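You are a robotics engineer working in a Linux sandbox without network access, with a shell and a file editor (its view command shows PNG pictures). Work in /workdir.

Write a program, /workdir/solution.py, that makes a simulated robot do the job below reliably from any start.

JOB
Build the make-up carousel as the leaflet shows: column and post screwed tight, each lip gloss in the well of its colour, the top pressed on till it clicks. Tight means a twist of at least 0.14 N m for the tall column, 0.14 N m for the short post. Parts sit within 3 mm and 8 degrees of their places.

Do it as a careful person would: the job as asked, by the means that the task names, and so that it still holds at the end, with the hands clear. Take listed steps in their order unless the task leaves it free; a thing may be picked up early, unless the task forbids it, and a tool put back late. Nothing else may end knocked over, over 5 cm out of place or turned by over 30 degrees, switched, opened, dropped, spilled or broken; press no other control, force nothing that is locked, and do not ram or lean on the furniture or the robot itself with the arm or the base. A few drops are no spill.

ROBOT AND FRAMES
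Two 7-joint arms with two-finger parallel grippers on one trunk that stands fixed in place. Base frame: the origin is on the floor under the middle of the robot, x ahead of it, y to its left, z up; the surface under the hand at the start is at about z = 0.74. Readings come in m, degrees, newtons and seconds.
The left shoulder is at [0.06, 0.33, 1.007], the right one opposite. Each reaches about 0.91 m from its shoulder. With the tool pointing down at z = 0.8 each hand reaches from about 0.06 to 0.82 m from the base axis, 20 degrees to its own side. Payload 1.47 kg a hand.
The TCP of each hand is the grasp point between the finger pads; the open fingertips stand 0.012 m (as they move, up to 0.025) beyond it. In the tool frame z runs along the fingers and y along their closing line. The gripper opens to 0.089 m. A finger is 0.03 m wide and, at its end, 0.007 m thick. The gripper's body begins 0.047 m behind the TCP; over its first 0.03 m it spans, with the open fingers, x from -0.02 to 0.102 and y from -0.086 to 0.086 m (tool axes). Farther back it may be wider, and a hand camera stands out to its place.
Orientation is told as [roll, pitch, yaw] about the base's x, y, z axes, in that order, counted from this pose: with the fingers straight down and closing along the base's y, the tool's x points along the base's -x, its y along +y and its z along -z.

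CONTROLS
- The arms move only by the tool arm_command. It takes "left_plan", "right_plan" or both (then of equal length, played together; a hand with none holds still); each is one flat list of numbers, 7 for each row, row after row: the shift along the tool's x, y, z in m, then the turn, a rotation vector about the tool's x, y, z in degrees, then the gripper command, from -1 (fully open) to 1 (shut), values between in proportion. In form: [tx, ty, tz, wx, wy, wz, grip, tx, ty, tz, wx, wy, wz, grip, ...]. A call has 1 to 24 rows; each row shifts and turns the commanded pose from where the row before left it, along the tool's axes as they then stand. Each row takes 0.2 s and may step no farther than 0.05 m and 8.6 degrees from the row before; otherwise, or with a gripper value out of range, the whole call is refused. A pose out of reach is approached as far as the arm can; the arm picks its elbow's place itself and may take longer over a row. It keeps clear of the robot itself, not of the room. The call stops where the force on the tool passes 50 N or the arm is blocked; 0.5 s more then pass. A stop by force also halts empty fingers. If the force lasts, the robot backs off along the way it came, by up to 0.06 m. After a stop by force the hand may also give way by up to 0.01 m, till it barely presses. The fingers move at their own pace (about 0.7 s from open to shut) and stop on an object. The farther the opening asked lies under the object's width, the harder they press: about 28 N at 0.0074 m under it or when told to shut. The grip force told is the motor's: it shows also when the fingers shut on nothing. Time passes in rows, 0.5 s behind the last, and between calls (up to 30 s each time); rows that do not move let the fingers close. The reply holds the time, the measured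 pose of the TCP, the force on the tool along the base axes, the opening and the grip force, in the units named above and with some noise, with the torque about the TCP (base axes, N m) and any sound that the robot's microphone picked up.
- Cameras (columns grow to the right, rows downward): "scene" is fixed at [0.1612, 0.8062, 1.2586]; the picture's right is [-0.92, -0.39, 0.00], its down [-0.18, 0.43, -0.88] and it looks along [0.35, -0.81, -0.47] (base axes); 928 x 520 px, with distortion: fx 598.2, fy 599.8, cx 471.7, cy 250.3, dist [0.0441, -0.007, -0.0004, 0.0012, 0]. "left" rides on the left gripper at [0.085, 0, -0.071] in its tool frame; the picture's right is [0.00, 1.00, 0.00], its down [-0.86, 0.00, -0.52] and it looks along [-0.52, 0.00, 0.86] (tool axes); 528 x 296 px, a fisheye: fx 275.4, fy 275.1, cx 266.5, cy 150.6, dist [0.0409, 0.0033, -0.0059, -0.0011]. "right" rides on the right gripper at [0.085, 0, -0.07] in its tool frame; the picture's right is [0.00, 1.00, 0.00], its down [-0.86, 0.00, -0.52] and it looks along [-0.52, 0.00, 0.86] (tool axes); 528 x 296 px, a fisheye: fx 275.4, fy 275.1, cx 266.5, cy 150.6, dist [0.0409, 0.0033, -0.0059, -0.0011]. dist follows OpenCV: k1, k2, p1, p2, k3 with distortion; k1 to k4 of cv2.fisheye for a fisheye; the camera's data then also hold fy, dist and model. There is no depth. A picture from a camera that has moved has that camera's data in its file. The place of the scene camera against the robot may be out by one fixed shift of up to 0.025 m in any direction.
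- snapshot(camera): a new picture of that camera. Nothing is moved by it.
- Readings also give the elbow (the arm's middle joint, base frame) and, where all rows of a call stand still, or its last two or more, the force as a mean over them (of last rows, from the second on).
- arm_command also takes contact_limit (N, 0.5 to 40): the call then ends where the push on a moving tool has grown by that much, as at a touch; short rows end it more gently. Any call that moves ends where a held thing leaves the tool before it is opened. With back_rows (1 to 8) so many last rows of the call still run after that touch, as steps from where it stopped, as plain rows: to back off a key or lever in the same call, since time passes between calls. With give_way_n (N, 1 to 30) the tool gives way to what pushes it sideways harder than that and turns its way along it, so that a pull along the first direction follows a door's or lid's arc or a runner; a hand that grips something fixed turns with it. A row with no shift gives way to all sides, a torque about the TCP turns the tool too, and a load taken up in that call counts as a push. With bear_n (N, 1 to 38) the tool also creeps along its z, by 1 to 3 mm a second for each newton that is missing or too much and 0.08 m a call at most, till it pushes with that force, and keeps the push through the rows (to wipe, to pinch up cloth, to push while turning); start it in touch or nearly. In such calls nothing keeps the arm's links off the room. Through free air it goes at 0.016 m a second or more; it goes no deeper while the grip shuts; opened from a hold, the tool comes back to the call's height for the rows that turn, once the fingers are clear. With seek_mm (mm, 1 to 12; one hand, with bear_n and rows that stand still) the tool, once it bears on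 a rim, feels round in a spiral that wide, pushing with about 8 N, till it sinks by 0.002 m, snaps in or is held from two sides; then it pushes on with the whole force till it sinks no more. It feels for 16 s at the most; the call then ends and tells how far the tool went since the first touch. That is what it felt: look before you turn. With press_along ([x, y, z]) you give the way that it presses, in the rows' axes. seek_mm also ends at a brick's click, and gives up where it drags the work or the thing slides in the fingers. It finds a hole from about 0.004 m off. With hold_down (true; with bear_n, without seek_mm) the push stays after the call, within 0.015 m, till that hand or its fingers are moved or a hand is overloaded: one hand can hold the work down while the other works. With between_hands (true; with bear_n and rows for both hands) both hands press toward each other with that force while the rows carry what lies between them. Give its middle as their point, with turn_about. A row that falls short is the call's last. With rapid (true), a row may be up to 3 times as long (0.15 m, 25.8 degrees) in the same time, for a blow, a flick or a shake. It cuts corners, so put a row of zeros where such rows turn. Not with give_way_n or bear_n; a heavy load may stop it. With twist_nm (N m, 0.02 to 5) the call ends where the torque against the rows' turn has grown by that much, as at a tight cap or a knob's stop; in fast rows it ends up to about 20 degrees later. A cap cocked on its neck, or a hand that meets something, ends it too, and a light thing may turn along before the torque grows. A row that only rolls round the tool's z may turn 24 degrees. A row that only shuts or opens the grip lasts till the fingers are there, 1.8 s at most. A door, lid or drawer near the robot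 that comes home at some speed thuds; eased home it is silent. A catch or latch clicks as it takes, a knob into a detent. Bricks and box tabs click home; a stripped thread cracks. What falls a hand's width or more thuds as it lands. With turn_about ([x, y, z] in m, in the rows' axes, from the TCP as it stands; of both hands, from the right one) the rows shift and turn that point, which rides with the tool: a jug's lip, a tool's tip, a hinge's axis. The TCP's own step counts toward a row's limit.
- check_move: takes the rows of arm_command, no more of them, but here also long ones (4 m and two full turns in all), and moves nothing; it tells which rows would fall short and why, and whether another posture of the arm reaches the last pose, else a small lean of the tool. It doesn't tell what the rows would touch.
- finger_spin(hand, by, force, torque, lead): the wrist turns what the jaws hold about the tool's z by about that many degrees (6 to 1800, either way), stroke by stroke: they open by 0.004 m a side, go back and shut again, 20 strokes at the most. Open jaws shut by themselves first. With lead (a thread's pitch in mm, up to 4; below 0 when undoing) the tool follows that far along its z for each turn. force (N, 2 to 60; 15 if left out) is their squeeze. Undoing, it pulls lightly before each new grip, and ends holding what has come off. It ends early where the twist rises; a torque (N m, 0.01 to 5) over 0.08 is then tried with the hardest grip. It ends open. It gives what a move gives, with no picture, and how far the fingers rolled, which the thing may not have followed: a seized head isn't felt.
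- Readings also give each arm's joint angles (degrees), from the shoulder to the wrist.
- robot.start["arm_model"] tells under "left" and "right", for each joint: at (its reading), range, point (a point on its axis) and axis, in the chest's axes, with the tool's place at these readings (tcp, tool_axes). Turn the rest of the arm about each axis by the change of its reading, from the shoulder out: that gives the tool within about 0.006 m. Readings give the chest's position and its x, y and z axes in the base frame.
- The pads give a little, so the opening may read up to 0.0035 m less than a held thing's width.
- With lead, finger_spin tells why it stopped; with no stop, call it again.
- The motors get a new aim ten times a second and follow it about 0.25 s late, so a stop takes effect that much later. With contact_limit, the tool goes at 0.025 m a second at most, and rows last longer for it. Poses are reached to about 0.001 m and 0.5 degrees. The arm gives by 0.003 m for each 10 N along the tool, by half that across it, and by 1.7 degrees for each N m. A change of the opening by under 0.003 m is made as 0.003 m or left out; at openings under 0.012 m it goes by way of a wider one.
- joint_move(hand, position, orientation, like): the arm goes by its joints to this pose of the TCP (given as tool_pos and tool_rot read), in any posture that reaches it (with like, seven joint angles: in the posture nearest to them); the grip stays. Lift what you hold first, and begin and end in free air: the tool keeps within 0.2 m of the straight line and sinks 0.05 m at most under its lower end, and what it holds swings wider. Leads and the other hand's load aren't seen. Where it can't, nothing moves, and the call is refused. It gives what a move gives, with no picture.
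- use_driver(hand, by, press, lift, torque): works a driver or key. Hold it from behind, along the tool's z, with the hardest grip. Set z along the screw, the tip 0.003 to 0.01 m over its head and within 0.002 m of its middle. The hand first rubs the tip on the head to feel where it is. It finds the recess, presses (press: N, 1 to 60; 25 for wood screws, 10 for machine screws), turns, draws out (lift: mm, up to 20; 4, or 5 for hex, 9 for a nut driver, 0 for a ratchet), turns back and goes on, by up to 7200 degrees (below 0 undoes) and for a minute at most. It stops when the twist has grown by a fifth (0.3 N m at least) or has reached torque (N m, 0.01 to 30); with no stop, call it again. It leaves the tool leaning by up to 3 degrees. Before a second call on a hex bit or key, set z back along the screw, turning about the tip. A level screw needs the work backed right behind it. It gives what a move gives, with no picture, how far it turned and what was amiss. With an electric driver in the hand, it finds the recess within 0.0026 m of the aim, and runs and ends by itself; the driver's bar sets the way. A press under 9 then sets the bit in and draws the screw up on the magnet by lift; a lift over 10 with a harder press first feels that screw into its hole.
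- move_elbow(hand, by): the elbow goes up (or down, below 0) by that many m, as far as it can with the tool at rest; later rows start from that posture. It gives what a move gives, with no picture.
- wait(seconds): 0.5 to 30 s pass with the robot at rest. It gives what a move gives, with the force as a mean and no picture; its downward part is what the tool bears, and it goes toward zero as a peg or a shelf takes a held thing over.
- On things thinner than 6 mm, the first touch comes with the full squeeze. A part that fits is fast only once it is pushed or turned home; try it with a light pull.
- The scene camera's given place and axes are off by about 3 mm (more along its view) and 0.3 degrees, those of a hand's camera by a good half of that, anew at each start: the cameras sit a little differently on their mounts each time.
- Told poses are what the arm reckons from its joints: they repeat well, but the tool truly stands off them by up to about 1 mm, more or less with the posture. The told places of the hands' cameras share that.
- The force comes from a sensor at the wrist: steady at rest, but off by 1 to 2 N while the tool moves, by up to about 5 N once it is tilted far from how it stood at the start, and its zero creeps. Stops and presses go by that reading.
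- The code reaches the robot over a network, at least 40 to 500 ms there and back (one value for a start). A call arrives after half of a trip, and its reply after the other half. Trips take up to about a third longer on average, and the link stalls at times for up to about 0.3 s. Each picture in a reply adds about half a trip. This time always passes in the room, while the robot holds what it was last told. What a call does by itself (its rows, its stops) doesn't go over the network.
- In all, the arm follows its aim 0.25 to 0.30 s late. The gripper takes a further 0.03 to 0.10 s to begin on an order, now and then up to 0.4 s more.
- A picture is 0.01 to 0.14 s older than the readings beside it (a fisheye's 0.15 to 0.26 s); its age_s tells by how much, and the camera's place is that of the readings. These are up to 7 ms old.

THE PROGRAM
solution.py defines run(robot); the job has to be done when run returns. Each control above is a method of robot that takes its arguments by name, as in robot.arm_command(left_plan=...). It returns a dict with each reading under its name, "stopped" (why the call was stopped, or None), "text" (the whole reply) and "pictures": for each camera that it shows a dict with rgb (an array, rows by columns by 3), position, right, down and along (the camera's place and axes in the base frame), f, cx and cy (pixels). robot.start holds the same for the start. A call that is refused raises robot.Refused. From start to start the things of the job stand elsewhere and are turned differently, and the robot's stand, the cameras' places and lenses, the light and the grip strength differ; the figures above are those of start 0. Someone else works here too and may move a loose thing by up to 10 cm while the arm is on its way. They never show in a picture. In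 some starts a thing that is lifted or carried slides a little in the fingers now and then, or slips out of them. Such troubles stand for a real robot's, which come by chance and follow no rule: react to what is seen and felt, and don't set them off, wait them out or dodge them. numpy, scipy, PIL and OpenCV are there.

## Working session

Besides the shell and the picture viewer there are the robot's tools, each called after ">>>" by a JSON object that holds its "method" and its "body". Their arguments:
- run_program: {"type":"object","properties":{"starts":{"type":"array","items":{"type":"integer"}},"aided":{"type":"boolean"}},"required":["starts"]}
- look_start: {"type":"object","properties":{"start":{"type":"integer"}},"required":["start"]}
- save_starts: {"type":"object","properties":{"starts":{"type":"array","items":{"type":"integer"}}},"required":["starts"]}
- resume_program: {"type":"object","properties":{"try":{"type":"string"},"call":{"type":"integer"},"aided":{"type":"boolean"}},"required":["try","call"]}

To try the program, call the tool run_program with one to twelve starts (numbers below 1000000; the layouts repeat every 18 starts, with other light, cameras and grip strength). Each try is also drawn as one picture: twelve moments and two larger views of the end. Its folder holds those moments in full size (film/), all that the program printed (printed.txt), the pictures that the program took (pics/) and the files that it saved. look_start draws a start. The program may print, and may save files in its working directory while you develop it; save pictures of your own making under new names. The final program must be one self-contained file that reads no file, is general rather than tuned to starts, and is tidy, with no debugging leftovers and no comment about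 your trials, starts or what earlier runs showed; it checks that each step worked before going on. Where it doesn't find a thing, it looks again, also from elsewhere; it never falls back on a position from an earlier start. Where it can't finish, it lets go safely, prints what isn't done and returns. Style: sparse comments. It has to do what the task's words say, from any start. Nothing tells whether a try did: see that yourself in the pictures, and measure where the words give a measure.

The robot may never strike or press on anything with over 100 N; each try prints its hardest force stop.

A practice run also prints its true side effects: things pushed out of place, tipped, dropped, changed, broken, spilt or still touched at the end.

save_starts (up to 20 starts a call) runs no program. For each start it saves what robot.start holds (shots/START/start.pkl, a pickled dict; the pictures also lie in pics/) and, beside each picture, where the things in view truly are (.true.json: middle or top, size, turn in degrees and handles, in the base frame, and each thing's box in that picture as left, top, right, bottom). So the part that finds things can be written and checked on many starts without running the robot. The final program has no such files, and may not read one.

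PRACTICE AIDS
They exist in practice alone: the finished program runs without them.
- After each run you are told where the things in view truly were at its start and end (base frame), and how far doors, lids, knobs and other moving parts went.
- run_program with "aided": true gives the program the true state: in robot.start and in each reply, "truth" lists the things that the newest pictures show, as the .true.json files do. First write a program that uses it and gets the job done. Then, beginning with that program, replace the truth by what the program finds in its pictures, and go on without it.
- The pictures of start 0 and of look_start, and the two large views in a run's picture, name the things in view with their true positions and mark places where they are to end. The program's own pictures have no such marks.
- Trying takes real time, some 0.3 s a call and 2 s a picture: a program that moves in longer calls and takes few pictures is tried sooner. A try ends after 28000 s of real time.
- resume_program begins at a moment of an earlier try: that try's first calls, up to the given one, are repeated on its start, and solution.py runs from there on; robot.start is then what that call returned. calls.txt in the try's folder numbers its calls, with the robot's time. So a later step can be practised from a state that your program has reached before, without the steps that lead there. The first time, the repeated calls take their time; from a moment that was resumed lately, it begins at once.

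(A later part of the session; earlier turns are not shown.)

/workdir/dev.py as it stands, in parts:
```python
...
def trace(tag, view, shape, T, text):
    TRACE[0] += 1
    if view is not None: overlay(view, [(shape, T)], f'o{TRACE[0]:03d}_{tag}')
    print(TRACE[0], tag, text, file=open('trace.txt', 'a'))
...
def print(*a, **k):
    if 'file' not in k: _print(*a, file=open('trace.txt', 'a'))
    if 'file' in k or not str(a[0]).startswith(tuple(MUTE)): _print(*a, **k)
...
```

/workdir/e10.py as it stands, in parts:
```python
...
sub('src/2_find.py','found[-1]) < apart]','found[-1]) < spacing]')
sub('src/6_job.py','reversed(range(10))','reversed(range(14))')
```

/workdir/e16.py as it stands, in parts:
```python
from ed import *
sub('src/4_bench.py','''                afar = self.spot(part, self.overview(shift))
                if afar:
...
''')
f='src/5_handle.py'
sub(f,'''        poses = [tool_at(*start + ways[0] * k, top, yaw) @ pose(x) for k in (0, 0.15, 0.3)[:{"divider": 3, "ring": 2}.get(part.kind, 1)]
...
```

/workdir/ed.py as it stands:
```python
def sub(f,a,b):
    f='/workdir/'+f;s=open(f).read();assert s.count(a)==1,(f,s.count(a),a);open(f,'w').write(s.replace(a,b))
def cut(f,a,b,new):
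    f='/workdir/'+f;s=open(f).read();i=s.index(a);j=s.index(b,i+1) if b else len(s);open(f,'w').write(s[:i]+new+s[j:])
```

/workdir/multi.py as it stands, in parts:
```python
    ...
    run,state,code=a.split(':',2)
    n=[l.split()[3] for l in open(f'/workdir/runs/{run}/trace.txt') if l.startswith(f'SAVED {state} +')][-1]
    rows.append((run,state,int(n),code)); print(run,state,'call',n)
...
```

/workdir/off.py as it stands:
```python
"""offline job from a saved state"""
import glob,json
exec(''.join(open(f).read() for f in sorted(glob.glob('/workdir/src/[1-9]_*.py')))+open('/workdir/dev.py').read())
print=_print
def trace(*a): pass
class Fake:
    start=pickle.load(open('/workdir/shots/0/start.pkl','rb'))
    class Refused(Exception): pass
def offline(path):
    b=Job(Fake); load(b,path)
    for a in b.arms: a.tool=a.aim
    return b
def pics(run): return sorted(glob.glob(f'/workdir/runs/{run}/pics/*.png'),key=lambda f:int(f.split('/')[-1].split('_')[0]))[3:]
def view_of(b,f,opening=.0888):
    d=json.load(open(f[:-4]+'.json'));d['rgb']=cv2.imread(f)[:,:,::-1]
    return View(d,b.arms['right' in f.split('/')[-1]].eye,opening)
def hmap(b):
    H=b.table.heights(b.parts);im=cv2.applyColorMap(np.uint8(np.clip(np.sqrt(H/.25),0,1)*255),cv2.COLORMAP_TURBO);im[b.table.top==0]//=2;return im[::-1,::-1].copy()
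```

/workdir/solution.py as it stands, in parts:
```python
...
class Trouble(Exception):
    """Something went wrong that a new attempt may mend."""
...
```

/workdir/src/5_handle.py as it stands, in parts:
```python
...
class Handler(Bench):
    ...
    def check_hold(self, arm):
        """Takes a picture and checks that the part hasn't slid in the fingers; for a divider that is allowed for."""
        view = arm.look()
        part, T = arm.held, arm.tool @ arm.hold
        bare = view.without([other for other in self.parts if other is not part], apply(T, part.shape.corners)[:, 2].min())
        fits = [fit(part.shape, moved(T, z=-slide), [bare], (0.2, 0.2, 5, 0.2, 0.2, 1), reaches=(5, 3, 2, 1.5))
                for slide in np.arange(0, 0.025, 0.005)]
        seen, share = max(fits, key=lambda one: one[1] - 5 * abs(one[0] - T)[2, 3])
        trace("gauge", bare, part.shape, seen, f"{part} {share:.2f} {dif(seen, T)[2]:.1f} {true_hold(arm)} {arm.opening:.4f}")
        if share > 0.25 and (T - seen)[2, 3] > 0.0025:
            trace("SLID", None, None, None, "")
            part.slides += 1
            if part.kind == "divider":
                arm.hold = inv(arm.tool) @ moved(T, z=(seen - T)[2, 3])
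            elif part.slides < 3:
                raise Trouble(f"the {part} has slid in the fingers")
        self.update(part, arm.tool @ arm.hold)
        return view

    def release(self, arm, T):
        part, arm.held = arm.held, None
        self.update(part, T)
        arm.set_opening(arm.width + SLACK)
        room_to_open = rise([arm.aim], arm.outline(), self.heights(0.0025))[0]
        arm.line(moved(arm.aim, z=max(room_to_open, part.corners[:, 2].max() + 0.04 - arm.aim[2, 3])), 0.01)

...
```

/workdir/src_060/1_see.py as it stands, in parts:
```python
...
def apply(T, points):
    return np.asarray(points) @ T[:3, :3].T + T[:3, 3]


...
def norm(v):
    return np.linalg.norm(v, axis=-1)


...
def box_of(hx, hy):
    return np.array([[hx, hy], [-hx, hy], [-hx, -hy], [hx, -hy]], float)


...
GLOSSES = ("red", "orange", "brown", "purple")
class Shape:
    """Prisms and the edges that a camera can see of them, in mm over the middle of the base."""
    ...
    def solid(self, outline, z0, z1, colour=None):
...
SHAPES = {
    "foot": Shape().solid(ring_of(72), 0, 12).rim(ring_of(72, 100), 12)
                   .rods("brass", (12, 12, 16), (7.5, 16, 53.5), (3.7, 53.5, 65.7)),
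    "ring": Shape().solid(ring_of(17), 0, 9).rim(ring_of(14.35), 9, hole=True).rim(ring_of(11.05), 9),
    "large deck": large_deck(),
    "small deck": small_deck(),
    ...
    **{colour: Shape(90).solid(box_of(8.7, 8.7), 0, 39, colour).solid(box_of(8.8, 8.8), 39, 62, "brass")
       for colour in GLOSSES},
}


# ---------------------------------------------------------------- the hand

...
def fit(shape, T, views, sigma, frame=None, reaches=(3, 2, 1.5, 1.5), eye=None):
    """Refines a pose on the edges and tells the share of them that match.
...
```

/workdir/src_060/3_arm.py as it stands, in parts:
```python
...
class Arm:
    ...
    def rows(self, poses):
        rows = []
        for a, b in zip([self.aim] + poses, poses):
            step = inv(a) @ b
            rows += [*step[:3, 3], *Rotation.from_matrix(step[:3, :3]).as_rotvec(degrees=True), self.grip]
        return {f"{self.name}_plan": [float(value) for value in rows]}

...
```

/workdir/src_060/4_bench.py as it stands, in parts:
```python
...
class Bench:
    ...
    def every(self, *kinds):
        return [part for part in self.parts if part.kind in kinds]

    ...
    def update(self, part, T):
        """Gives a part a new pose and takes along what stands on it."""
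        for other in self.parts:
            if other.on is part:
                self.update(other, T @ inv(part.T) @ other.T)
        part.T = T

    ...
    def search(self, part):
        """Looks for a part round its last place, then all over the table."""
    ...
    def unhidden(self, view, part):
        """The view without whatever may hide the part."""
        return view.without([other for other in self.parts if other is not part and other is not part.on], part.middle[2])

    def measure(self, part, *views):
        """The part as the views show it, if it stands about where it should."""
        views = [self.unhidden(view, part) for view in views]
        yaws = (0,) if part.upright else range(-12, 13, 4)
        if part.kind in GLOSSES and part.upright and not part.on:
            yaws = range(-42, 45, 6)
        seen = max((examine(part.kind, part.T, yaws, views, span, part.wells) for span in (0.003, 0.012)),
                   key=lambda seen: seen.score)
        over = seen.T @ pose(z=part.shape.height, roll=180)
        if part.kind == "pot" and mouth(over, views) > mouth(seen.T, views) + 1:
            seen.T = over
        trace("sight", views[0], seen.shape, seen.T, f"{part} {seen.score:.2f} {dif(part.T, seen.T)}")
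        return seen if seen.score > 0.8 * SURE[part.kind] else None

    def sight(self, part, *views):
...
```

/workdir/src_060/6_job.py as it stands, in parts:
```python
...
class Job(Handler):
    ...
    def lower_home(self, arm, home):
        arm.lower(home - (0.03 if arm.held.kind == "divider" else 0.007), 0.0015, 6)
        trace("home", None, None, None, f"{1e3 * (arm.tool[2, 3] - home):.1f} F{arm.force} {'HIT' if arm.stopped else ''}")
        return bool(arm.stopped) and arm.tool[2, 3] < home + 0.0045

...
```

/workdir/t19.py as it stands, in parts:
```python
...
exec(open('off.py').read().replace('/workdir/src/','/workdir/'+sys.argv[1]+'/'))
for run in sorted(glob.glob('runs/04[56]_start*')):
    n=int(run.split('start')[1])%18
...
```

```bash
cd /workdir && cat > t20.py <<'EOF'
import glob,re,numpy as np
num=r'-?\d+\.?\d*'
sl=[];rows=[]
for f in sorted(glob.glob('runs/0[3-6]*/trace.txt')):
    run=f.split('/')[1]
    if int(run[:3])<43: continue
    L=[re.sub(r'\s+',' ',l) for l in open(f)]
    for i,l in enumerate(L):
        m=re.search(rf'gauge (.+?) (\d\.\d\d) ({num}) (?:true \[(.*?)\])?',l)
        if not m: continue
        tr=np.array(re.findall(num,m[4]),float) if m[4] else None
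        if tr is not None and abs(tr[2])>1.8: sl.append((m[1],run,float(m[2]),float(m[3]),tr))
        if m[1]=='divider':
            nxt=[]
            for k in L[i+1:i+26]:
                if ' try ' in k: nxt.append(re.search(rf' z({num})',k)[1]+('H' if 'HIT' in k else ''))
                elif ' home ' in k: nxt.append('home'+re.search(rf'home ({num})',k)[1]); break
                elif 'Trying' in k: nxt.append('FAIL'); break
            rows.append((run,float(m[2]),float(m[3]),tr,l.split()[-1],nxt))
print(len(rows),'divider gauges')
for s in sl: print('slide',*s)
h=[]
for r in rows:
    if r[2]<-2.5 or len(r[5])!=2 or abs(float(r[5][-1][4:] or 0))>2: print(*r)
    else: h.append(float(r[5][-1][4:]))
print(np.percentile(h,[0,5,50,95,100]))
x=[r[3][0] for r in rows if r[3] is not None and float(r[4])<.01]; print('x err',np.percentile(x,[0,2,10,50,90,98,100]))
EOF
python3 t20.py
```

```text
224 divider gauges
slide divider 043_start26 1.0 4.3 [1.5 0.3 3.8]
slide brown lip gloss 043_start26 0.57 -0.1 [-0.8 -0.2  2.4]
slide orange lip gloss 045_start38 0.93 -0.3 [0.1 0.  2.2]
slide divider 046_start43 0.97 3.1 [ 0.1 -1.   3.4]
slide orange lip gloss 046_start43 0.54 4.1 [-0.7  0.7  5.3]
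slide purple lip gloss 048_start108 0.36 1.7 [ 0.8 -0.1  2.3]
slide orange lip gloss 048_start109 0.72 1.9 [-0.4 -0.2  2.1]
slide divider 048_start110 0.88 2.6 [1.3 0.2 2. ]
slide purple lip gloss 048_start110 0.65 3.9 [-0.6  0.1  7.2]
slide divider 049_start116 0.94 3.9 [ 2.8 -0.5  3.8]
slide divider 049_start116 0.51 2.4 [ 1.2 -0.7  3.4]
slide divider 049_start118 1.0 2.4 [ 2.6 -0.3  2.3]
slide orange lip gloss 049_start118 0.74 3.5 [0.5 0.2 4.3]
slide divider 054_start125 0.93 2.6 [1.1 0.6 3.2]
slide divider 054_start127 0.19 -0.0 [-20.1  -1.   20.1]
slide red lip gloss 058_start130 0.78 0.9 [-0.4  0.3  2.9]
slide orange lip gloss 058_start130 0.62 2.4 [ 0.  -0.5  2.3]
slide large deck 058_start131 0.82 3.3 [-0.3  0.2  3.3]
slide large deck 061_start245 0.78 3.8 [-0.2 -0.8  4.5]
043_start26 1.0 4.3 [1.5 0.3 3.8] 0.0028 ['6.8H', '6.4', 'home0.6']
045_start32 1.0 -0.2 [ 1.1 -0.3 -0.4] 0.0027 ['8.8H', '8.0H', '3.8', 'home-0.8']
045_start32 0.64 9.9 [ 2.   0.9 -0.2] 0.0027 ['5.1', 'home-7.2']
045_start32 1.0 1.3 [ 1.8  0.2 -0.2] 0.0027 ['8.5H', '8.0H', '5.3', 'home-0.7']
045_start36 0.88 0.6 [ 1.  -0.5  0.1] 0.0029 ['9.2H', '8.1H', '4.4', 'home0.1']
046_start43 0.97 3.1 [ 0.1 -1.   3.4] 0.0029 ['8.3H', '8.5H', '9.4H', '8.6H', '5.1', 'home1.8']
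046_start44 1.0 0.5 [ 1.3 -0.6 -0.5] 0.0027 ['8.1H', '9.5H', '10.1H', '8.3H', '5.1', 'home-0.4']
048_start108 0.92 0.8 [ 1.6  0.6 -0.2] 0.0027 ['9.1H', '4.8', 'home-0.5']
048_start109 0.98 -0.5 [ 1.8 -0.  -0. ] 0.0027 ['8.9H', '7.9H', '9.4H', '3.6', 'home-0.2']
048_start110 1.0 3.0 [ 1.1 -0.4  1.8] 0.0029 ['7.8H', '7.5H', '5.1', 'home-0.2']
049_start112 0.95 -0.3 [ 1.3 -0.1 -0.8] 0.0027 ['7.8H', '5.0', 'home0.2']
049_start113 0.42 3.0 [-0.5 -0.1 -0.5] 0.0545 ['5.3', 'home-2.9']
049_start113 0.65 0.9 [ 1.3 -0.5  0.3] 0.0027 ['8.3H', '9.6H', '9.7H', '4.5', 'home-0.2']
049_start116 0.51 2.4 [ 1.2 -0.7  3.4] 0.0544 ['13.5H', '13.2H', '5.1', 'home3.0']
049_start118 1.0 2.4 [ 2.6 -0.3  2.3] 0.0029 ['4.6', 'home3.0']
049_start118 0.61 3.5 [ 0.4 -0.4 -0.5] 0.0543 ['5.9', 'home-4.4']
052_start113 0.48 4.5 [-0.9 -0.4  0.1] 0.0545 ['5.4', 'home-3.1']
054_start121 0.7 -2.8 [-1.   0.3  0.3] 0.0028 ['4.8', 'home1.5']
054_start122 0.99 3.0 [2.6 0.1 0.4] 0.0027 ['6.8', '6.4H', 'home6.2']
054_start125 0.6 4.9 [-0.5  0.4  0.4] 0.0543 ['5.5', 'home-4.3']
054_start126 0.87 0.2 [1.4 1.1 0. ] 0.0545 ['4.0', 'home-2.1']
054_start127 0.19 -0.0 [-20.1  -1.   20.1] 0.0028 ['FAIL']
054_start127 0.67 3.0 [ 0.2  0.1 -0.6] 0.0542 ['6.1', 'home-4.5']
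055_start116 0.94 0.4 [ 0.2 -0.4  0.6] 0.0544 ['FAIL']
058_start131 0.77 -2.6 [ 0.2 -0.3 -0.1] 0.0028 ['5.6', 'home-0.8']
058_start134 0.45 1.0 [0.3 0.7 0. ] 0.0545 ['7.8H', '6.0', 'home-1.4']
[-2.  -1.2 -0.5  0.4  1.4]
x err [-20.1    -0.818   0.      0.9     1.6     2.1     2.6  ]
```

```bash
cd /workdir && grep -h "took" runs/0[4-6]*/trace.txt | awk '{print $4}' | sort | uniq -c | awk '$2>0.036' | tr '\n' ';'; echo; cat > t21.py <<'EOF'
import glob,re,numpy as np,collections
num=r'-?\d+\.?\d*'
D=collections.defaultdict(list)
for f in sorted(glob.glob('runs/0[4-6]*/trace.txt')):
    run=f.split('/')[1]
    if int(run[:3])<45: continue
    L=[re.sub(r'\s+',' ',l) for l in open(f)]
    for i,l in enumerate(L):
        m=re.search(rf'gauge (.+?) (\d\.\d\d) ({num}) true \[(.*?)\]',l)
        if m:
            home=next((float(re.search(rf'home ({num})',k)[1]) for k in L[i+1:i+6] if ' home ' in k),np.nan)
            D[m[1].split()[-1]+('E' if float(l.split()[-1])>.05 else '')].append([*map(float,re.findall(num,m[4])),float(m[3]),home])
np.set_printoptions(precision=2,suppress=True)
for k,v in D.items():
    v=np.array(v); print(k,len(v),np.nanmedian(v,0),(np.nanpercentile(v,84,0)-np.nanpercentile(v,16,0))/2)
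EOF
python3 t21.py 2>/dev/null; grep -n "def rack_guess" -A32 src/2_find.py; grep -n "def examine" -A36 src/2_find.py
```

```text
     10 0.0391;     21 0.0392;     19 0.0393;      6 0.0394;     23 0.0395;     52 0.0396;     15 0.0397;      6 0.0398;     22 0.0399;     56 0.0400;     11 0.0401;      1 0.0402;      1 0.0440;      1 0.0456;     18 0.0542;      8 0.0543;     29 0.0544;     18 0.0545;      2 0.0548;      1 0.0549;      2 0.0619;      1 0.0620;      1 0.0621;
ring 89 [ 0.2  0.   0.  -0.8 -0.2] [0.65 0.5  0.4  0.35 0.25]
deck 56 [ 0.  -0.1  0.2 -0.1  0. ] [0.6  0.45 0.45 0.21 0.25]
divider 168 [ 0.9 -0.1 -0.1 -0.4 -0.5] [0.65 0.45 0.45 0.9  0.46]
pot 164 [-0.1   0.    0.05 -0.5  -0.8 ] [0.65 0.5  0.4  0.8  0.45]
gloss 153 [ 0.1  0.   0.  -0.5 -0.6] [0.58 0.48 0.45 1.18 0.45]
dividerE 32 [ 0.45 -0.3   0.4   0.5  -0.3 ] [0.85 0.45 0.6  1.4  1.45]
297:def rack_guess(views):
298-    """Rough poses of the four dividers, which stand side by side."""
299-    teal = np.min([vote(views, "teal", height) for height in (0.03, 0.04)], 0)
300-    labels, count = ndimage.label(cv2.morphologyEx(np.uint8(teal > 0.4), cv2.MORPH_CLOSE, disc(0.02)))
301-    if not count:
302-        return []
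303-    points = GRID[labels == np.bincount(labels.ravel())[1:].argmax() + 1]
304-    rack = Shape()
305-    for k in range(4):
306-        rack.solid(box_of(27.5, 1.5) + [0, 36 * k - 54], 0, 44, "teal")
307-    axis = np.linalg.svd(points - points.mean(0), full_matrices=False)[2][0]
308-    T = pose(*points.mean(0), TABLE + RACK_H, yaw=bearing(axis) + 90)
309-    near = best_views(views, T[:3, 3], 4)
310-    T = fit(rack, sweep(rack, T, near, 0.03, 0.003, range(-20, 21, 2))[0], near, (3, 3, 0, 0, 0, 3))[0]
311-    return [Part("divider", T @ pose(y=(36 * k - 54) * MM), painted(rack, T, near)) for k in range(4)]
312-
313-
314-class Table:
315-    """The table's extent and the height of whatever stands on it besides the parts."""
316-
317-    def __init__(self, views, parts):
318-        layers = list(plan_views(views, [view.mask("table") for view in views], 0.0))
319-        best = np.max([weight for _, weight in layers], 0)
320-        bare = np.max([mask * (weight > 0.3 * best) for mask, weight in layers], 0) > 0.6
321-        mostly = vote(views, "table", 0.0) > 0.6
322-        labels, _ = ndimage.label(cv2.morphologyEx(np.uint8(mostly), cv2.MORPH_OPEN, disc(0.015)))
323-        self.top = footprint(np.vstack([GRID[labels == np.bincount(labels.ravel())[1:].argmax() + 1],
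324-                                        *(part.corners[:, :2] for part in parts)]))
325-        fixed = np.uint8(~bare) * self.top
326-        for part in parts:
327-            if part.kind not in ("divider", "column"):
328-                fixed *= 1 - cv2.dilate(footprint(part.corners), disc(0.012))
329-        fixed = cv2.morphologyEx(cv2.morphologyEx(fixed, cv2.MORPH_OPEN, disc(0.005)), cv2.MORPH_CLOSE, disc(0.01))
182:def examine(kind, T, yaws, views, span=0.015, wells=None):
183-    """Fits one kind of part near a pose and scores the match."""
184-    part = Part(kind, T)
185-    centre, sigma = pose(*part.middle[:2], TABLE), (5, 5, 0, 0, 0, 10 if part.shape.period or not part.upright else 0)
186-    trials = [centre @ pose(yaw=yaw) @ inv(centre) @ T for yaw in yaws]
187-    if kind == "divider" and part.upright and len(yaws) == 1:
188-        trials = [T @ pose(roll=lean) for lean in range(-6, 7, 2)]
189-        sigma = (5, 5, 0, 1.5, 0, 2)
190-    step, most = (0.003, 1) if len(yaws) > 1 else (0.001, 6) if part.shape.hulls else (0.0015, 1)
191-    trials = [match for trial in trials for match in sweep(part.shape, trial, views, span, step)[:most]]
192-    if len(trials) > 1:
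193-        trials = [fit(part.shape, trial, views, sigma, frame=trial if part.upright else None, reaches=(3, 2))
194-                  for trial in trials]
195-        trials = [max(trials, key=lambda trial: trial[1] * painted(part.shape, trial[0], views))[0]]
196-    T = trials[0]
197-    if kind == "small deck":
198-        T, part.wells = (T, wells) if wells else well_colours(T, views)
199-        part.shape = small_deck(part.wells)
200-    if kind in DECKS:
201-        T = sweep(part.shape, T, views, 0.0015, 0.0015, np.arange(-45, 45, 1.5))[0]
202-    part.T, part.score = fit(part.shape, T, views, sigma, frame=T if part.upright else None)
203-    if part.shape.hulls:
204-        part.score = np.sqrt(part.score * painted(part.shape, part.T, views))
205-    return part
206-
207-
208-def detect(kind, views, known, fallen=False):
209-    """Parts of this kind that aren't among the known ones, the likeliest first."""
210-    taken = np.zeros(GRID.shape[:2], np.uint8)
211-    for part in known:
212-        taken |= footprint(part.corners)
213-    found = []
214-    for x, y in candidates(kind, views):
215-        near = best_views(views, (x, y, TABLE + 0.02))
216-        if near and not taken[cells((x, y))]:
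217-            found += [examine(kind, pose(x, y, TABLE) @ rest, yaws, near) for rest, yaws in postures(kind, fallen)]
218-    distinct = []
```

```bash
cd /workdir && python3 - <<'EOF'
import cv2,numpy as np
ims=[cv2.imread(f'runs/061_start204/o{n:03d}_sight.png') for n in (60,72,84)]
print(ims[0].shape)
out=np.hstack([cv2.resize(im[180:520,460:760],None,fx=2,fy=2,interpolation=cv2.INTER_CUBIC) for im in ims])
cv2.imwrite('v/divs.png',out)
EOF
```

```text
(592, 1056, 3)
```

View /workdir/v/divs.png

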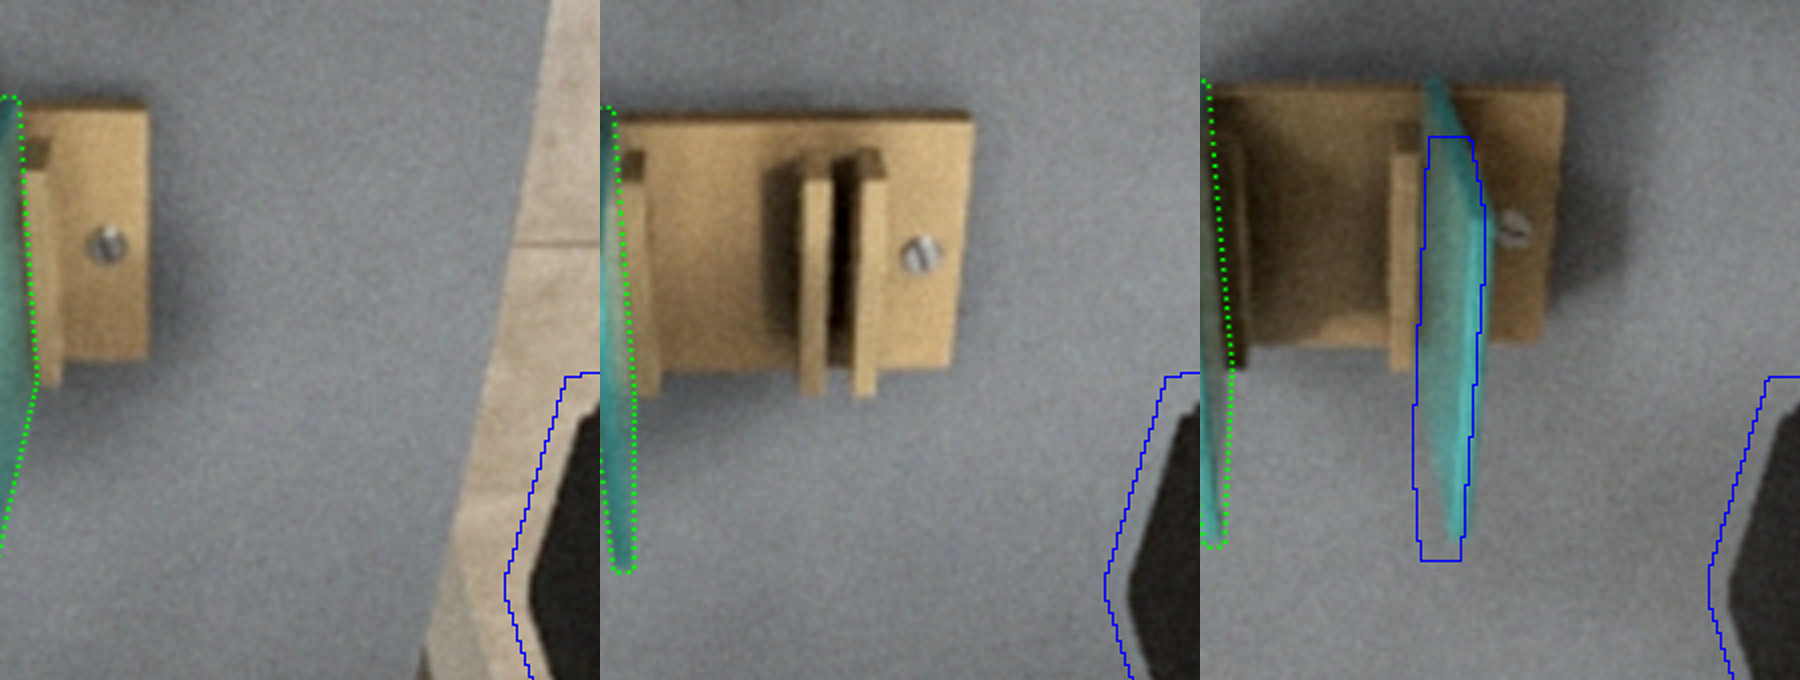

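```bash
cd /workdir && sed -n 200,421p src/1_see.py
```

```text
# ---------------------------------------------------------------- the hand

def fingertip(opening):
    """How far the fingertips stand beyond the TCP."""
    return np.sqrt(0.055 ** 2 - (opening / 2 - 0.009) ** 2) - 0.0303


def hand_boxes(opening):
    """Lower and upper corners of boxes round the hand in the tool frame; the first six are the fingers."""
    w, tip = opening / 2, fingertip(opening)
    boxes = []
    for half, y0, y1, z0, z1 in ((.015, w, w + .007, tip - .04, tip), (.009, w + .007, w + .013, tip - .04, tip - .011),
                                 (.015, w + .003, w + .036, -.085, tip - .04)):
        boxes += [((-half, y0, z0), (half, y1, z1)), ((-half, -y1, z0), (half, -y0, z1))]
    boxes += [((-.028, -.04, -.09), (.028, .04, -.05)), ((-.04, -.052, -.3), (.04, .052, -.09)),
              ((-.06, -.02, -.127), (-.03, .02, -.087)), ((.072, -.016, -.11), (.111, .016, -.068)),
              ((.03, -.012, -.14), (.08, .012, -.087)), ((-.11, -.11, -.3), (.11, .11, -.2))]
    return np.array(boxes)


def box_points(box, spacing):
    axes = [np.linspace(a, b, int(np.ceil((b - a) / spacing)) + 1) for a, b in box.T]
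    points = np.stack(np.meshgrid(*axes), -1).reshape(-1, 3)
    return points[((points == box[0]) | (points == box[1])).any(1)]


@functools.cache
def hand_points(opening, spacing):
    return np.vstack([box_points(box, spacing) for box in hand_boxes(opening)])


# ---------------------------------------------------------------- pictures

class Eye:
    """What is known of one hand camera: its colour balance and the error of its mount."""

    def __init__(self, picture, tool):
        self.tool = inv(camera_pose(picture)) @ tool
        self.table_colour = None
        self.mount = np.eye(4)


def camera_pose(picture):
    T = pose(*picture["position"])
    T[:3, :3] = Rotation.from_matrix(np.array([picture[key] for key in ("right", "down", "along")]).T).as_matrix()
    return T


class View:
    def __init__(self, picture, eye, opening):
        self.eye, self.rgb = eye, np.asarray(picture["rgb"])
        self.h, self.w = self.rgb.shape[:2]
        self.f, self.centre = np.array([picture["f"], picture["fy"]]), np.array([picture["cx"], picture["cy"]])
        self.dist = np.r_[np.array(picture["dist"])[::-1], 1]
        self.told = camera_pose(picture)
        self.tool = self.told @ eye.tool
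        self.cache = {}
        fingers = [self.cover(apply(self.tool, box_points(box, 1))) for box in hand_boxes(opening)[:6]]
        self.clear = 1 - cv2.dilate(np.max(fingers, 0), np.ones((7, 7) if opening > 0.06 else (2, 2), np.uint8))
        self.clear[:2] = self.clear[-2:] = self.clear[:, :2] = self.clear[:, -2:] = 0

    @property
    def camera(self):
        return self.told @ self.eye.mount

    def without(self, parts, above=TABLE, colour=None):
        """This view with whatever of the parts stands higher than a level, or has a colour, blanked out."""
        view, blank = copy.copy(self), np.zeros_like(self.clear)
        for part in parts:
            for corners in [c for c, own in part.shape.hulls if own == colour] if colour else part.shape.solids:
                corners = apply(part.T, corners)
                if corners[:, 2].max() > above:
                    blank |= self.cover(np.maximum(corners, [-np.inf, -np.inf, above]))
        view.clear = self.clear * (1 - cv2.dilate(blank, np.ones((5, 5), np.uint8)))
        return view

    def project(self, points):
        camera = self.camera
        q = (points - camera[:3, 3]) @ camera[:3, :3]
        r = np.hypot(q[..., 0], q[..., 1]) + 1e-12
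        angle = np.minimum(np.arctan2(r, q[..., 2]), 1.4)
        return q[..., :2] * (angle * np.polyval(self.dist, angle ** 2) / r)[..., None] * self.f + self.centre

    def cover(self, points):
        hull = cv2.convexHull(np.round(self.project(points) * 8).astype(np.int32))
        return cv2.fillConvexPoly(np.zeros((self.h, self.w), np.uint8), hull, 1, shift=3)

    @staticmethod
    def sample(image, uv):
        uv = uv.astype(np.float32)
        if uv.ndim == 2:
            return View.sample(image, uv[None])[0] if len(uv) else np.zeros(0)
        return cv2.remap(image, uv[..., 0], uv[..., 1], cv2.INTER_LINEAR)

    def table_pixels(self):
        x, y = np.meshgrid(np.arange(.45, .8, .01), np.arange(-.55, .5, .01))
        uv = self.project(np.stack([x, y, 0 * x + TABLE], -1))
        return self.sample(cv2.blur(np.float32(self.rgb), (3, 3)), uv)[self.sample(self.clear, uv) > 0]

    def balanced(self, blur):
        return cv2.GaussianBlur(np.float32(self.rgb), (0, 0), blur) * np.float32(0.425 / self.eye.table_colour)

    def shade(self):
        return np.log(self.balanced(0.8)[..., 1] + 0.05)

    def tint(self, uv, channel, blur):
        """The value of a channel at each pixel."""
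        if blur not in self.cache:
            self.cache[blur] = self.balanced(blur)
        return np.einsum("...i,...i", self.sample(self.cache[blur], uv), channel)

    def mask(self, colour):
        if colour not in self.cache:
            image = self.balanced(0.8)
            if colour == "table":
                mask = (np.ptp(image, axis=2) < 0.02 + 0.09 * image[..., 1]) & (abs(image[..., 1] - 0.38) < 0.2)
            else:
                h, s, v = cv2.split(cv2.cvtColor(image * np.float32([0.94, 1, 1.08]), cv2.COLOR_RGB2HSV))
                h = (h + 200) % 360 - 200
                h0, h1, s0, s1, v0, v1 = COLOURS[colour]
                mask = (h > h0) & (h <= h1) & (s >= s0) & (s <= s1) & (v > v0) & (v < v1)
            self.cache[colour] = mask.astype(np.float32)
        return self.cache[colour]

    def outline(self, shape, T):
        """The shape's visible edges: points, pixels, outward normals, channels and pixels per metre."""
        E = shape.edges
        sight = apply(inv(T), self.camera[:3, 3]) - E[:, :3]
        side = ((E[:, 6:9] * sight).sum(1) > 0).astype(int) - ((E[:, 9:12] * sight).sum(1) > 0)
        E, side = E[side != 0], side[side != 0]
        points = apply(T, E[:, :3])
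        uv = self.project(points)
        J = np.stack([self.project(points + 1e-4 * axis) - uv for axis in np.eye(3)], 2) / 1e-4
        along = np.einsum("nij,nj->ni", J, E[:, 3:6] @ T[:3, :3].T * side[:, None])
        normal = along[:, ::-1] * [-1, 1] / (norm(along)[:, None] + 1e-9)
        keep = self.sample(self.clear, uv) > 0
        for k, (corners, colour) in enumerate(shape.hulls if len(shape.hulls) > 1 else ()):
            hides = [i for i, (other, c) in enumerate(shape.hulls)
                     if i != k and (c == colour or other[-1, 2] < corners[-1, 2])]
            keep &= ~(np.isin(E[:, 13], hides) & (self.sample(self.cover(apply(T, corners)), uv + 2 * normal) > 0))
        return points[keep], uv[keep], normal[keep], np.float32(list(CHANNELS.values()))[np.int32(E[keep, 12])], J[keep]

    def edges_near(self, uv, normal, channel, reach):
        """How far along each normal the nearest edge lies, and how clear it is."""
        s = np.arange(-reach - 0.75, reach + 0.8, 0.25)
        line = uv[:, None] + s[:, None] * normal[:, None]
        along = normal[:, None, ::-1] * [1, -1]
        profile = sum(self.tint(line + k * along, channel[:, None], 0.6) for k in (-1, 0, 1)) / 3
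        fall, s = profile[:, :-6] - profile[:, 6:], s[3:-3]
        peak = np.zeros_like(fall, bool)
        peak[:, 1:-1] = (fall[:, 1:-1] >= fall[:, :-2]) & (fall[:, 1:-1] >= fall[:, 2:])
        merit = np.where(peak, np.sqrt(np.maximum(fall, 0)) * np.exp(-0.4 * (s / reach) ** 2), 0)
        i, rows = np.clip(merit.argmax(1), 1, len(s) - 2), np.arange(len(uv))
        a, b, c = fall[rows, i - 1], fall[rows, i], fall[rows, i + 1]
        offset = s[i] + 0.25 * np.clip((a - c) / (2 * (a - 2 * b + c) - 1e-9), -1, 1)
        return offset, np.clip((b - 0.015) / 0.03, 0, 1) * (merit[rows, i] > 0)


def sweep(shape, T, views, span, step, yaws=(0,)):
    """The matches among all level shifts and the given turns of a pose, the best first."""
    ticks = np.arange(-round(span / step), round(span / step) + 1) * step
    shifts, matches = np.array(list(itertools.product(ticks, ticks))), []
    for yaw in yaws:
        trial, score, count = turned(T, yaw), np.zeros(len(shifts)), 10
        for view in views:
            _, uv, normal, channel, J = view.outline(shape, trial)
            if len(uv):
                gap = float(np.clip(np.round(0.7 * step * np.median(norm(J[:, 0]))), 1, 3))
                at = uv + np.tensordot(shifts, J[:, :, :2], (1, 2))
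                inside, outside = (view.tint(at + side * normal, channel, 0.7 * gap) for side in (-gap, gap))
                score += np.tanh((inside - outside) / 0.08).sum(1)
                count += len(uv)
        tops = np.flatnonzero(score == ndimage.maximum_filter(score.reshape(len(ticks), -1), 3).ravel())
        matches += [(score[k] / count, trial, shifts[k]) for k in tops]
    return [moved(trial, *shift) for _, trial, shift in sorted(matches, key=lambda match: -match[0])[:6]]


def fit(shape, T, views, sigma, frame=None, reaches=(3, 2, 1.5, 1.5), eye=None):
    """Refines a pose on the edges and tells the share of them that match.

    sigma: how far it may be out, in mm and degrees along and about the axes of frame.
    eye: a camera whose mount is refined as well."""
    frame = pose(*T[:3, 3]) if frame is None else frame
    sigma = np.r_[sigma, [2, 2, 2, .2, .2, .2] if eye else np.zeros(6)] * np.tile([MM] * 3 + [np.pi / 180] * 3, 2)
    prior, total, start, share = 1 / (sigma + 1e-7) ** 2, np.zeros(12), T, 0.0
    mount = eye.mount if eye else None
    for reach in reaches:
        rows, offsets, weights = [], [], []
        for view in views:
            points, uv, normal, channel, J = view.outline(shape, T)
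            if len(uv):
                offset, weight = view.edges_near(uv, normal, channel, reach)
                g = np.einsum("ni,nij->nj", normal, J)
                blocks = [np.c_[g @ F[:3, :3], np.cross(points - F[:3, 3], g) @ F[:3, :3]] for F in (frame, view.camera)]
                rows.append(np.c_[blocks[0], -blocks[1]])
                offsets.append(offset)
                weights.append(weight)
        if sum(map(len, rows)) < 12:
            return T, 0.0
        A, offset, weight = np.vstack(rows), np.concatenate(offsets), np.concatenate(weights)
        step = np.zeros(12)
        for k in range(8):
            robust = 2 * weight / (1 + ((offset - A @ step) / (reach * (1 if k < 2 else 0.3))) ** 2)
            step = np.linalg.solve(A.T @ (A * robust[:, None]) + np.diag(prior), A.T @ (robust * offset) - prior * total)
        total += step
        T = frame @ twist(total[:6]) @ inv(frame) @ start
        if eye:
            eye.mount = mount @ twist(total[6:])
        share = np.mean(weight * (abs(offset - A @ step) < 0.8))
    return T, share


def painted(shape, T, views):
    """The share of the shape's picture that has the colour it should."""
    good = count = 0
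    for view in views:
        covers = [(view.cover(apply(T, corners)), colour) for corners, colour in shape.hulls]
        whole = cv2.erode(np.max([cover for cover, _ in covers], 0), np.ones((3, 3), np.uint8)) * view.clear
        good += (whole * np.max([cover * view.mask(colour) for cover, colour in covers], 0)).sum()
        count += whole.sum()
    return good / max(count, 1)
```

```bash
cd /workdir && cat > t22.py <<'EOF'
exec(open('off.py').read())
num=r'-?\d+\.?\d*'
full=SHAPES['divider']; E=full.edges.copy()
res=[]
for run in sorted(glob.glob('runs/04[56]_start*'))+sorted(glob.glob('runs/061_*'))+['runs/054_start122']:
    run=run[5:]; P=pics(run); L=[re.sub(r'\s+',' ',l) for l in open(f'runs/{run}/trace.txt')]
    if not P: continue
    for k in (3,4,5,6):
        i=next((i for i,l in enumerate(L) if l.startswith(f'SAVED {k} +')),None)
        if i is None: continue
        n=int(L[i].split()[-1]); seg=[l for l in L[i+1:i+6] if 'unwind' not in l]
        if not ('sight divider' in seg[0] and 'gauge divider' in seg[2] and 'true' in seg[2]): continue
        tr=np.array(re.findall(num,re.search(r'true \[(.*?)\]',seg[2])[1]),float)
        b=offline(f'{run}/state_{k}.pkl')
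        V=[view_of(b,f) for f in P if int(f.split('/')[-1].split('_')[0])>n][:2] if 0 else [view_of(b,f) for f in [f for f in P if int(f.split('/')[-1].split('_')[0])>n][:2]]
        mid=(V[0].tool[:3,3]+V[1].tool[:3,3])/2
        p=min([q for q in b.every('divider') if not q.on],key=lambda q:norm((q.middle-mid)[:2]))
        out=[]
        for sel in (E[:,2]>-1,E[:,2]>.008,E[:,2]>.02,E[:,2]>.04):
            full.edges=E[sel]
            s=b.measure(p,*V); out.append((s.middle if s else np.full(3,np.nan), s.score if s else 0))
        full.edges=E
        ax=V[0].tool[:3,0]
        res.append([tr[0]-1e3*(m-out[0][0])@ax for m,_ in out]+[s for _,s in out])
res=np.array(res); np.set_printoptions(precision=2)
print(len(res)); print(np.nanmean(res,0)); print(np.nanstd(res,0)); print(np.nanmax(res,0)); print(np.nanmin(res,0))
EOF
time python3 t22.py
```

```text
89
[0.86 0.41 0.27 0.38 0.28 0.3  0.28 0.27]
[0.57 2.37 2.44 1.42 0.36 0.39 0.39 0.4 ]
[1.8  4.82 4.89 4.51 0.96 1.   0.99 1.  ]
[-0.3  -9.86 -9.68 -3.2   0.    0.    0.    0.  ]
real	1m0.387s
user	0m58.495s
sys	0m0.526s
```

```bash
cd /workdir && ls runs/061_start204/pics | grep png | sort -n | tr '\n' ' ' | cut -c1-1500; grep -n snapshot runs/061_start204/log.txt | cut -d' ' -f1 | tr '\n' ' ' | cut -c1-700; ls runs/045_start31/pics | wc -l
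```

```text
000_left.png 000_right.png 000_scene.png 008_left.png 010_left.png 013_left.png 015_left.png 019_right.png 022_right.png 024_right.png 027_right.png 030_right.png 033_right.png 036_right.png 042_left.png 045_left.png 048_left.png 052_left.png 054_left.png 057_left.png 072_left.png 080_right.png 082_right.png 085_right.png 094_right.png 097_right.png 099_right.png 103_right.png 105_right.png 108_right.png 122_right.png 124_right.png 126_right.png 134_right.png 150_right.png 152_right.png 158_left.png 160_left.png 163_left.png 170_left.png 193_left.png 196_left.png 198_left.png 206_left.png 229_left.png 231_left.png 233_left.png 240_left.png 255_left.png 258_left.png 264_right.png 266_right.png 269_right.png 276_right.png 294_left.png 296_left.png 303_left.png 318_left.png 320_left.png 322_left.png 324_left.png 333_left.png 343_left.png 345_left.png 349_left.png 351_left.png 358_left.png 371_left.png 374_left.png 376_left.png 378_left.png 380_left.png 387_left.png 400_left.png 402_left.png 404_left.png 
6:6 8:8 10:10 12:12 15:15 17:17 19:19 21:21 23:23 25:25 27:27 31:31 33:33 35:35 38:38 40:40 42:42 54:54 60:60 62:62 64:64 72:72 74:74 76:76 79:79 81:81 83:83 95:95 97:97 99:99 106:106 120:120 122:122 127:127 129:129 131:131 138:138 158:158 161:161 163:163 170:170 191:191 193:193 195:195 202:202 216:216 218:218 224:224 226:226 228:228 235:235 250:250 252:252 259:259 273:273 275:275 277:277 279:279 287:287 297:297 299:299 302:302 304:304 311:311 324:324 326:326 328:328 330:330 332:332 339:339 351:351 353:353 355:355 
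328
```

```bash
cd /workdir && python3 - <<'EOF'
s=open('t22.py').read()
i=s.index("        V=[view_of"); j=s.index("\n",i)
s=s[:i]+"        first=sum(int(l.split()[0])<=n for l in open(f'runs/{run}/log.txt') if ' snapshot ' in l[:20]); V=[view_of(b,f) for f in P[first:first+2]]\n        assert abs(norm((V[0].tool-V[1].tool)[:2,3])-.044)<.004"+s[j:]
open('t22.py','w').write(s)
EOF
time python3 t22.py
```

```text
89
[ 0.86  0.78  0.83 -0.23  0.66  0.73  0.74  0.79]
[0.62 0.64 0.65 0.62 0.05 0.06 0.05 0.06]
[2.6  2.64 2.75 0.99 0.83 0.86 0.85 0.9 ]
[-0.8  -1.06 -0.98 -1.72  0.52  0.6   0.62  0.67]
real	1m44.229s
user	1m42.393s
sys	0m0.548s
```

```bash
cd /workdir && python3 - <<'EOF'
s=open('t22.py').read()
i=s.index("        for sel in"); j=s.index("        ax=")
s=s[:i]+"""        s=b.measure(p,*V); out.append((s.middle,s.score))
        W=[b.unhidden(v,p) for v in V]
        for z0 in (43.9,43,41):
            T,sc=fit(Shape().solid(box_of(27.5, 1.5), z0, 44, "teal"),s.T,W,(3,0,0,0,0,0),frame=s.T)
            out.append((apply(T,[0,0,.022]),sc))
        full.edges=E[abs(E[:,5])<.5]; T,sc=fit(full,s.T,W,(5, 5, 0, 1.5, 0, 2),frame=s.T); out.append((apply(T,[0,0,.022]),sc)); full.edges=E
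"""+s[j:]
open('t22.py','w').write(s)
EOF
time python3 t22.py
```

```text
89
[ 0.86 -0.12  0.   -0.17 -0.19  0.66  0.83  0.74  0.56  0.68]
[0.62 0.59 0.66 0.6  0.66 0.05 0.07 0.06 0.07 0.05]
[2.6  1.17 1.37 1.12 2.01 0.83 0.97 0.9  0.74 0.79]
[-0.8  -1.44 -1.52 -1.52 -1.51  0.52  0.63  0.57  0.43  0.54]
real	0m34.462s
user	0m34.384s
sys	0m0.169s
```

```bash
cd /workdir && cat > e17.py <<'EOF'
from ed import *
sub('src/1_see.py','''       for colour in GLOSSES},
}
''','''       for colour in GLOSSES},
}
# Seen end on, only its top edge tells where a divider stands along its length.
CREST = Shape().solid(box_of(27.5, 1.5), 43.9, 44, "teal")
''')
sub('src/4_bench.py','''            seen.T = over
''','''            seen.T = over
        elif part.kind == "divider" and part.upright and not part.on:
            seen.T = fit(CREST, seen.T, views, (3, 0, 0, 0, 0, 0), frame=seen.T)[0]
''')
sub('src/5_handle.py','''slid in the fingers; for a divider that is allowed for."""''','''slid in the fingers; a divider goes in all the same."""''')
cut('src/5_handle.py','''        if share > 0.25 and (T - seen)''','''        self.update(part, arm.tool @ arm.hold)
        return view''','''        if share > 0.25 and (T - seen)[2, 3] > 0.0025 and part.slides < 2 and part.kind != "divider":
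            part.slides += 1
            raise Trouble(f"the {part} has slid in the fingers")
''')
sub('src/5_handle.py','''        self.update(part, arm.tool @ arm.hold)
        return view''','''        self.update(part, T)
        return view''')
sub('src/6_job.py','''home - (0.03 if arm.held.kind == "divider" else 0.007), 0.0015, 6)''','''home - 0.009, 0.0015, 6)''')
sub('src/6_job.py','''arm.tool[2, 3] < home + 0.0045''','''arm.tool[2, 3] < home + 0.006''')
EOF
python3 e17.py && ./final.sh && diff final_060.py solution.py; cp solution.py final_062.py; rm -rf src_062; cp -r src src_062; df -h /workdir | tail -1
```

```text
1663 solution.py
198a199,200
> # Seen end on, only its top edge tells where a divider stands along its length.
> CREST = Shape().solid(box_of(27.5, 1.5), 43.9, 44, "teal")
1131a1134,1135
>         elif part.kind == "divider" and part.upright and not part.on:
>             seen.T = fit(CREST, seen.T, views, (3, 0, 0, 0, 0, 0), frame=seen.T)[0]
1316c1320
<         """Takes a picture and checks that the part hasn't slid in the fingers; for a divider that is allowed for."""
---
>         """Takes a picture and checks that the part hasn't slid in the fingers; a divider goes in all the same."""
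1323c1327
<         if share > 0.25 and (T - seen)[2, 3] > 0.0025:
---
>         if share > 0.25 and (T - seen)[2, 3] > 0.0025 and part.slides < 2 and part.kind != "divider":
1325,1329c1329,1330
<             if part.kind == "divider":
<                 arm.hold = inv(arm.tool) @ moved(T, z=(seen - T)[2, 3])
<             elif part.slides < 3:
<                 raise Trouble(f"the {part} has slid in the fingers")
<         self.update(part, arm.tool @ arm.hold)
---
>             raise Trouble(f"the {part} has slid in the fingers")
>         self.update(part, T)
1353c1354
<         """Places within easy reach where the part stands clear of all else, each with a penalty."""
---
>         """Places within easy reach where the part stands clear of all else and of the edge, each with a penalty."""
1358c1359,1360
<         cost = 40 * np.maximum(0, 0.045 - room) + 2 * norm(GRID - part.middle[:2])
---
>         inland = distances(1 - self.table.top)
>         cost = 40 * np.maximum(0, 0.045 - room) + 15 * np.maximum(0, 0.14 - inland) + 2 * norm(GRID - part.middle[:2])
1515,1516c1517,1518
<         arm.lower(home - (0.03 if arm.held.kind == "divider" else 0.007), 0.0015, 6)
<         return bool(arm.stopped) and arm.tool[2, 3] < home + 0.0045
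---
>         arm.lower(home - 0.009, 0.0015, 6)
>         return bool(arm.stopped) and arm.tool[2, 3] < home + 0.006
/dev/vda        252G   15G   68G  18% /
```

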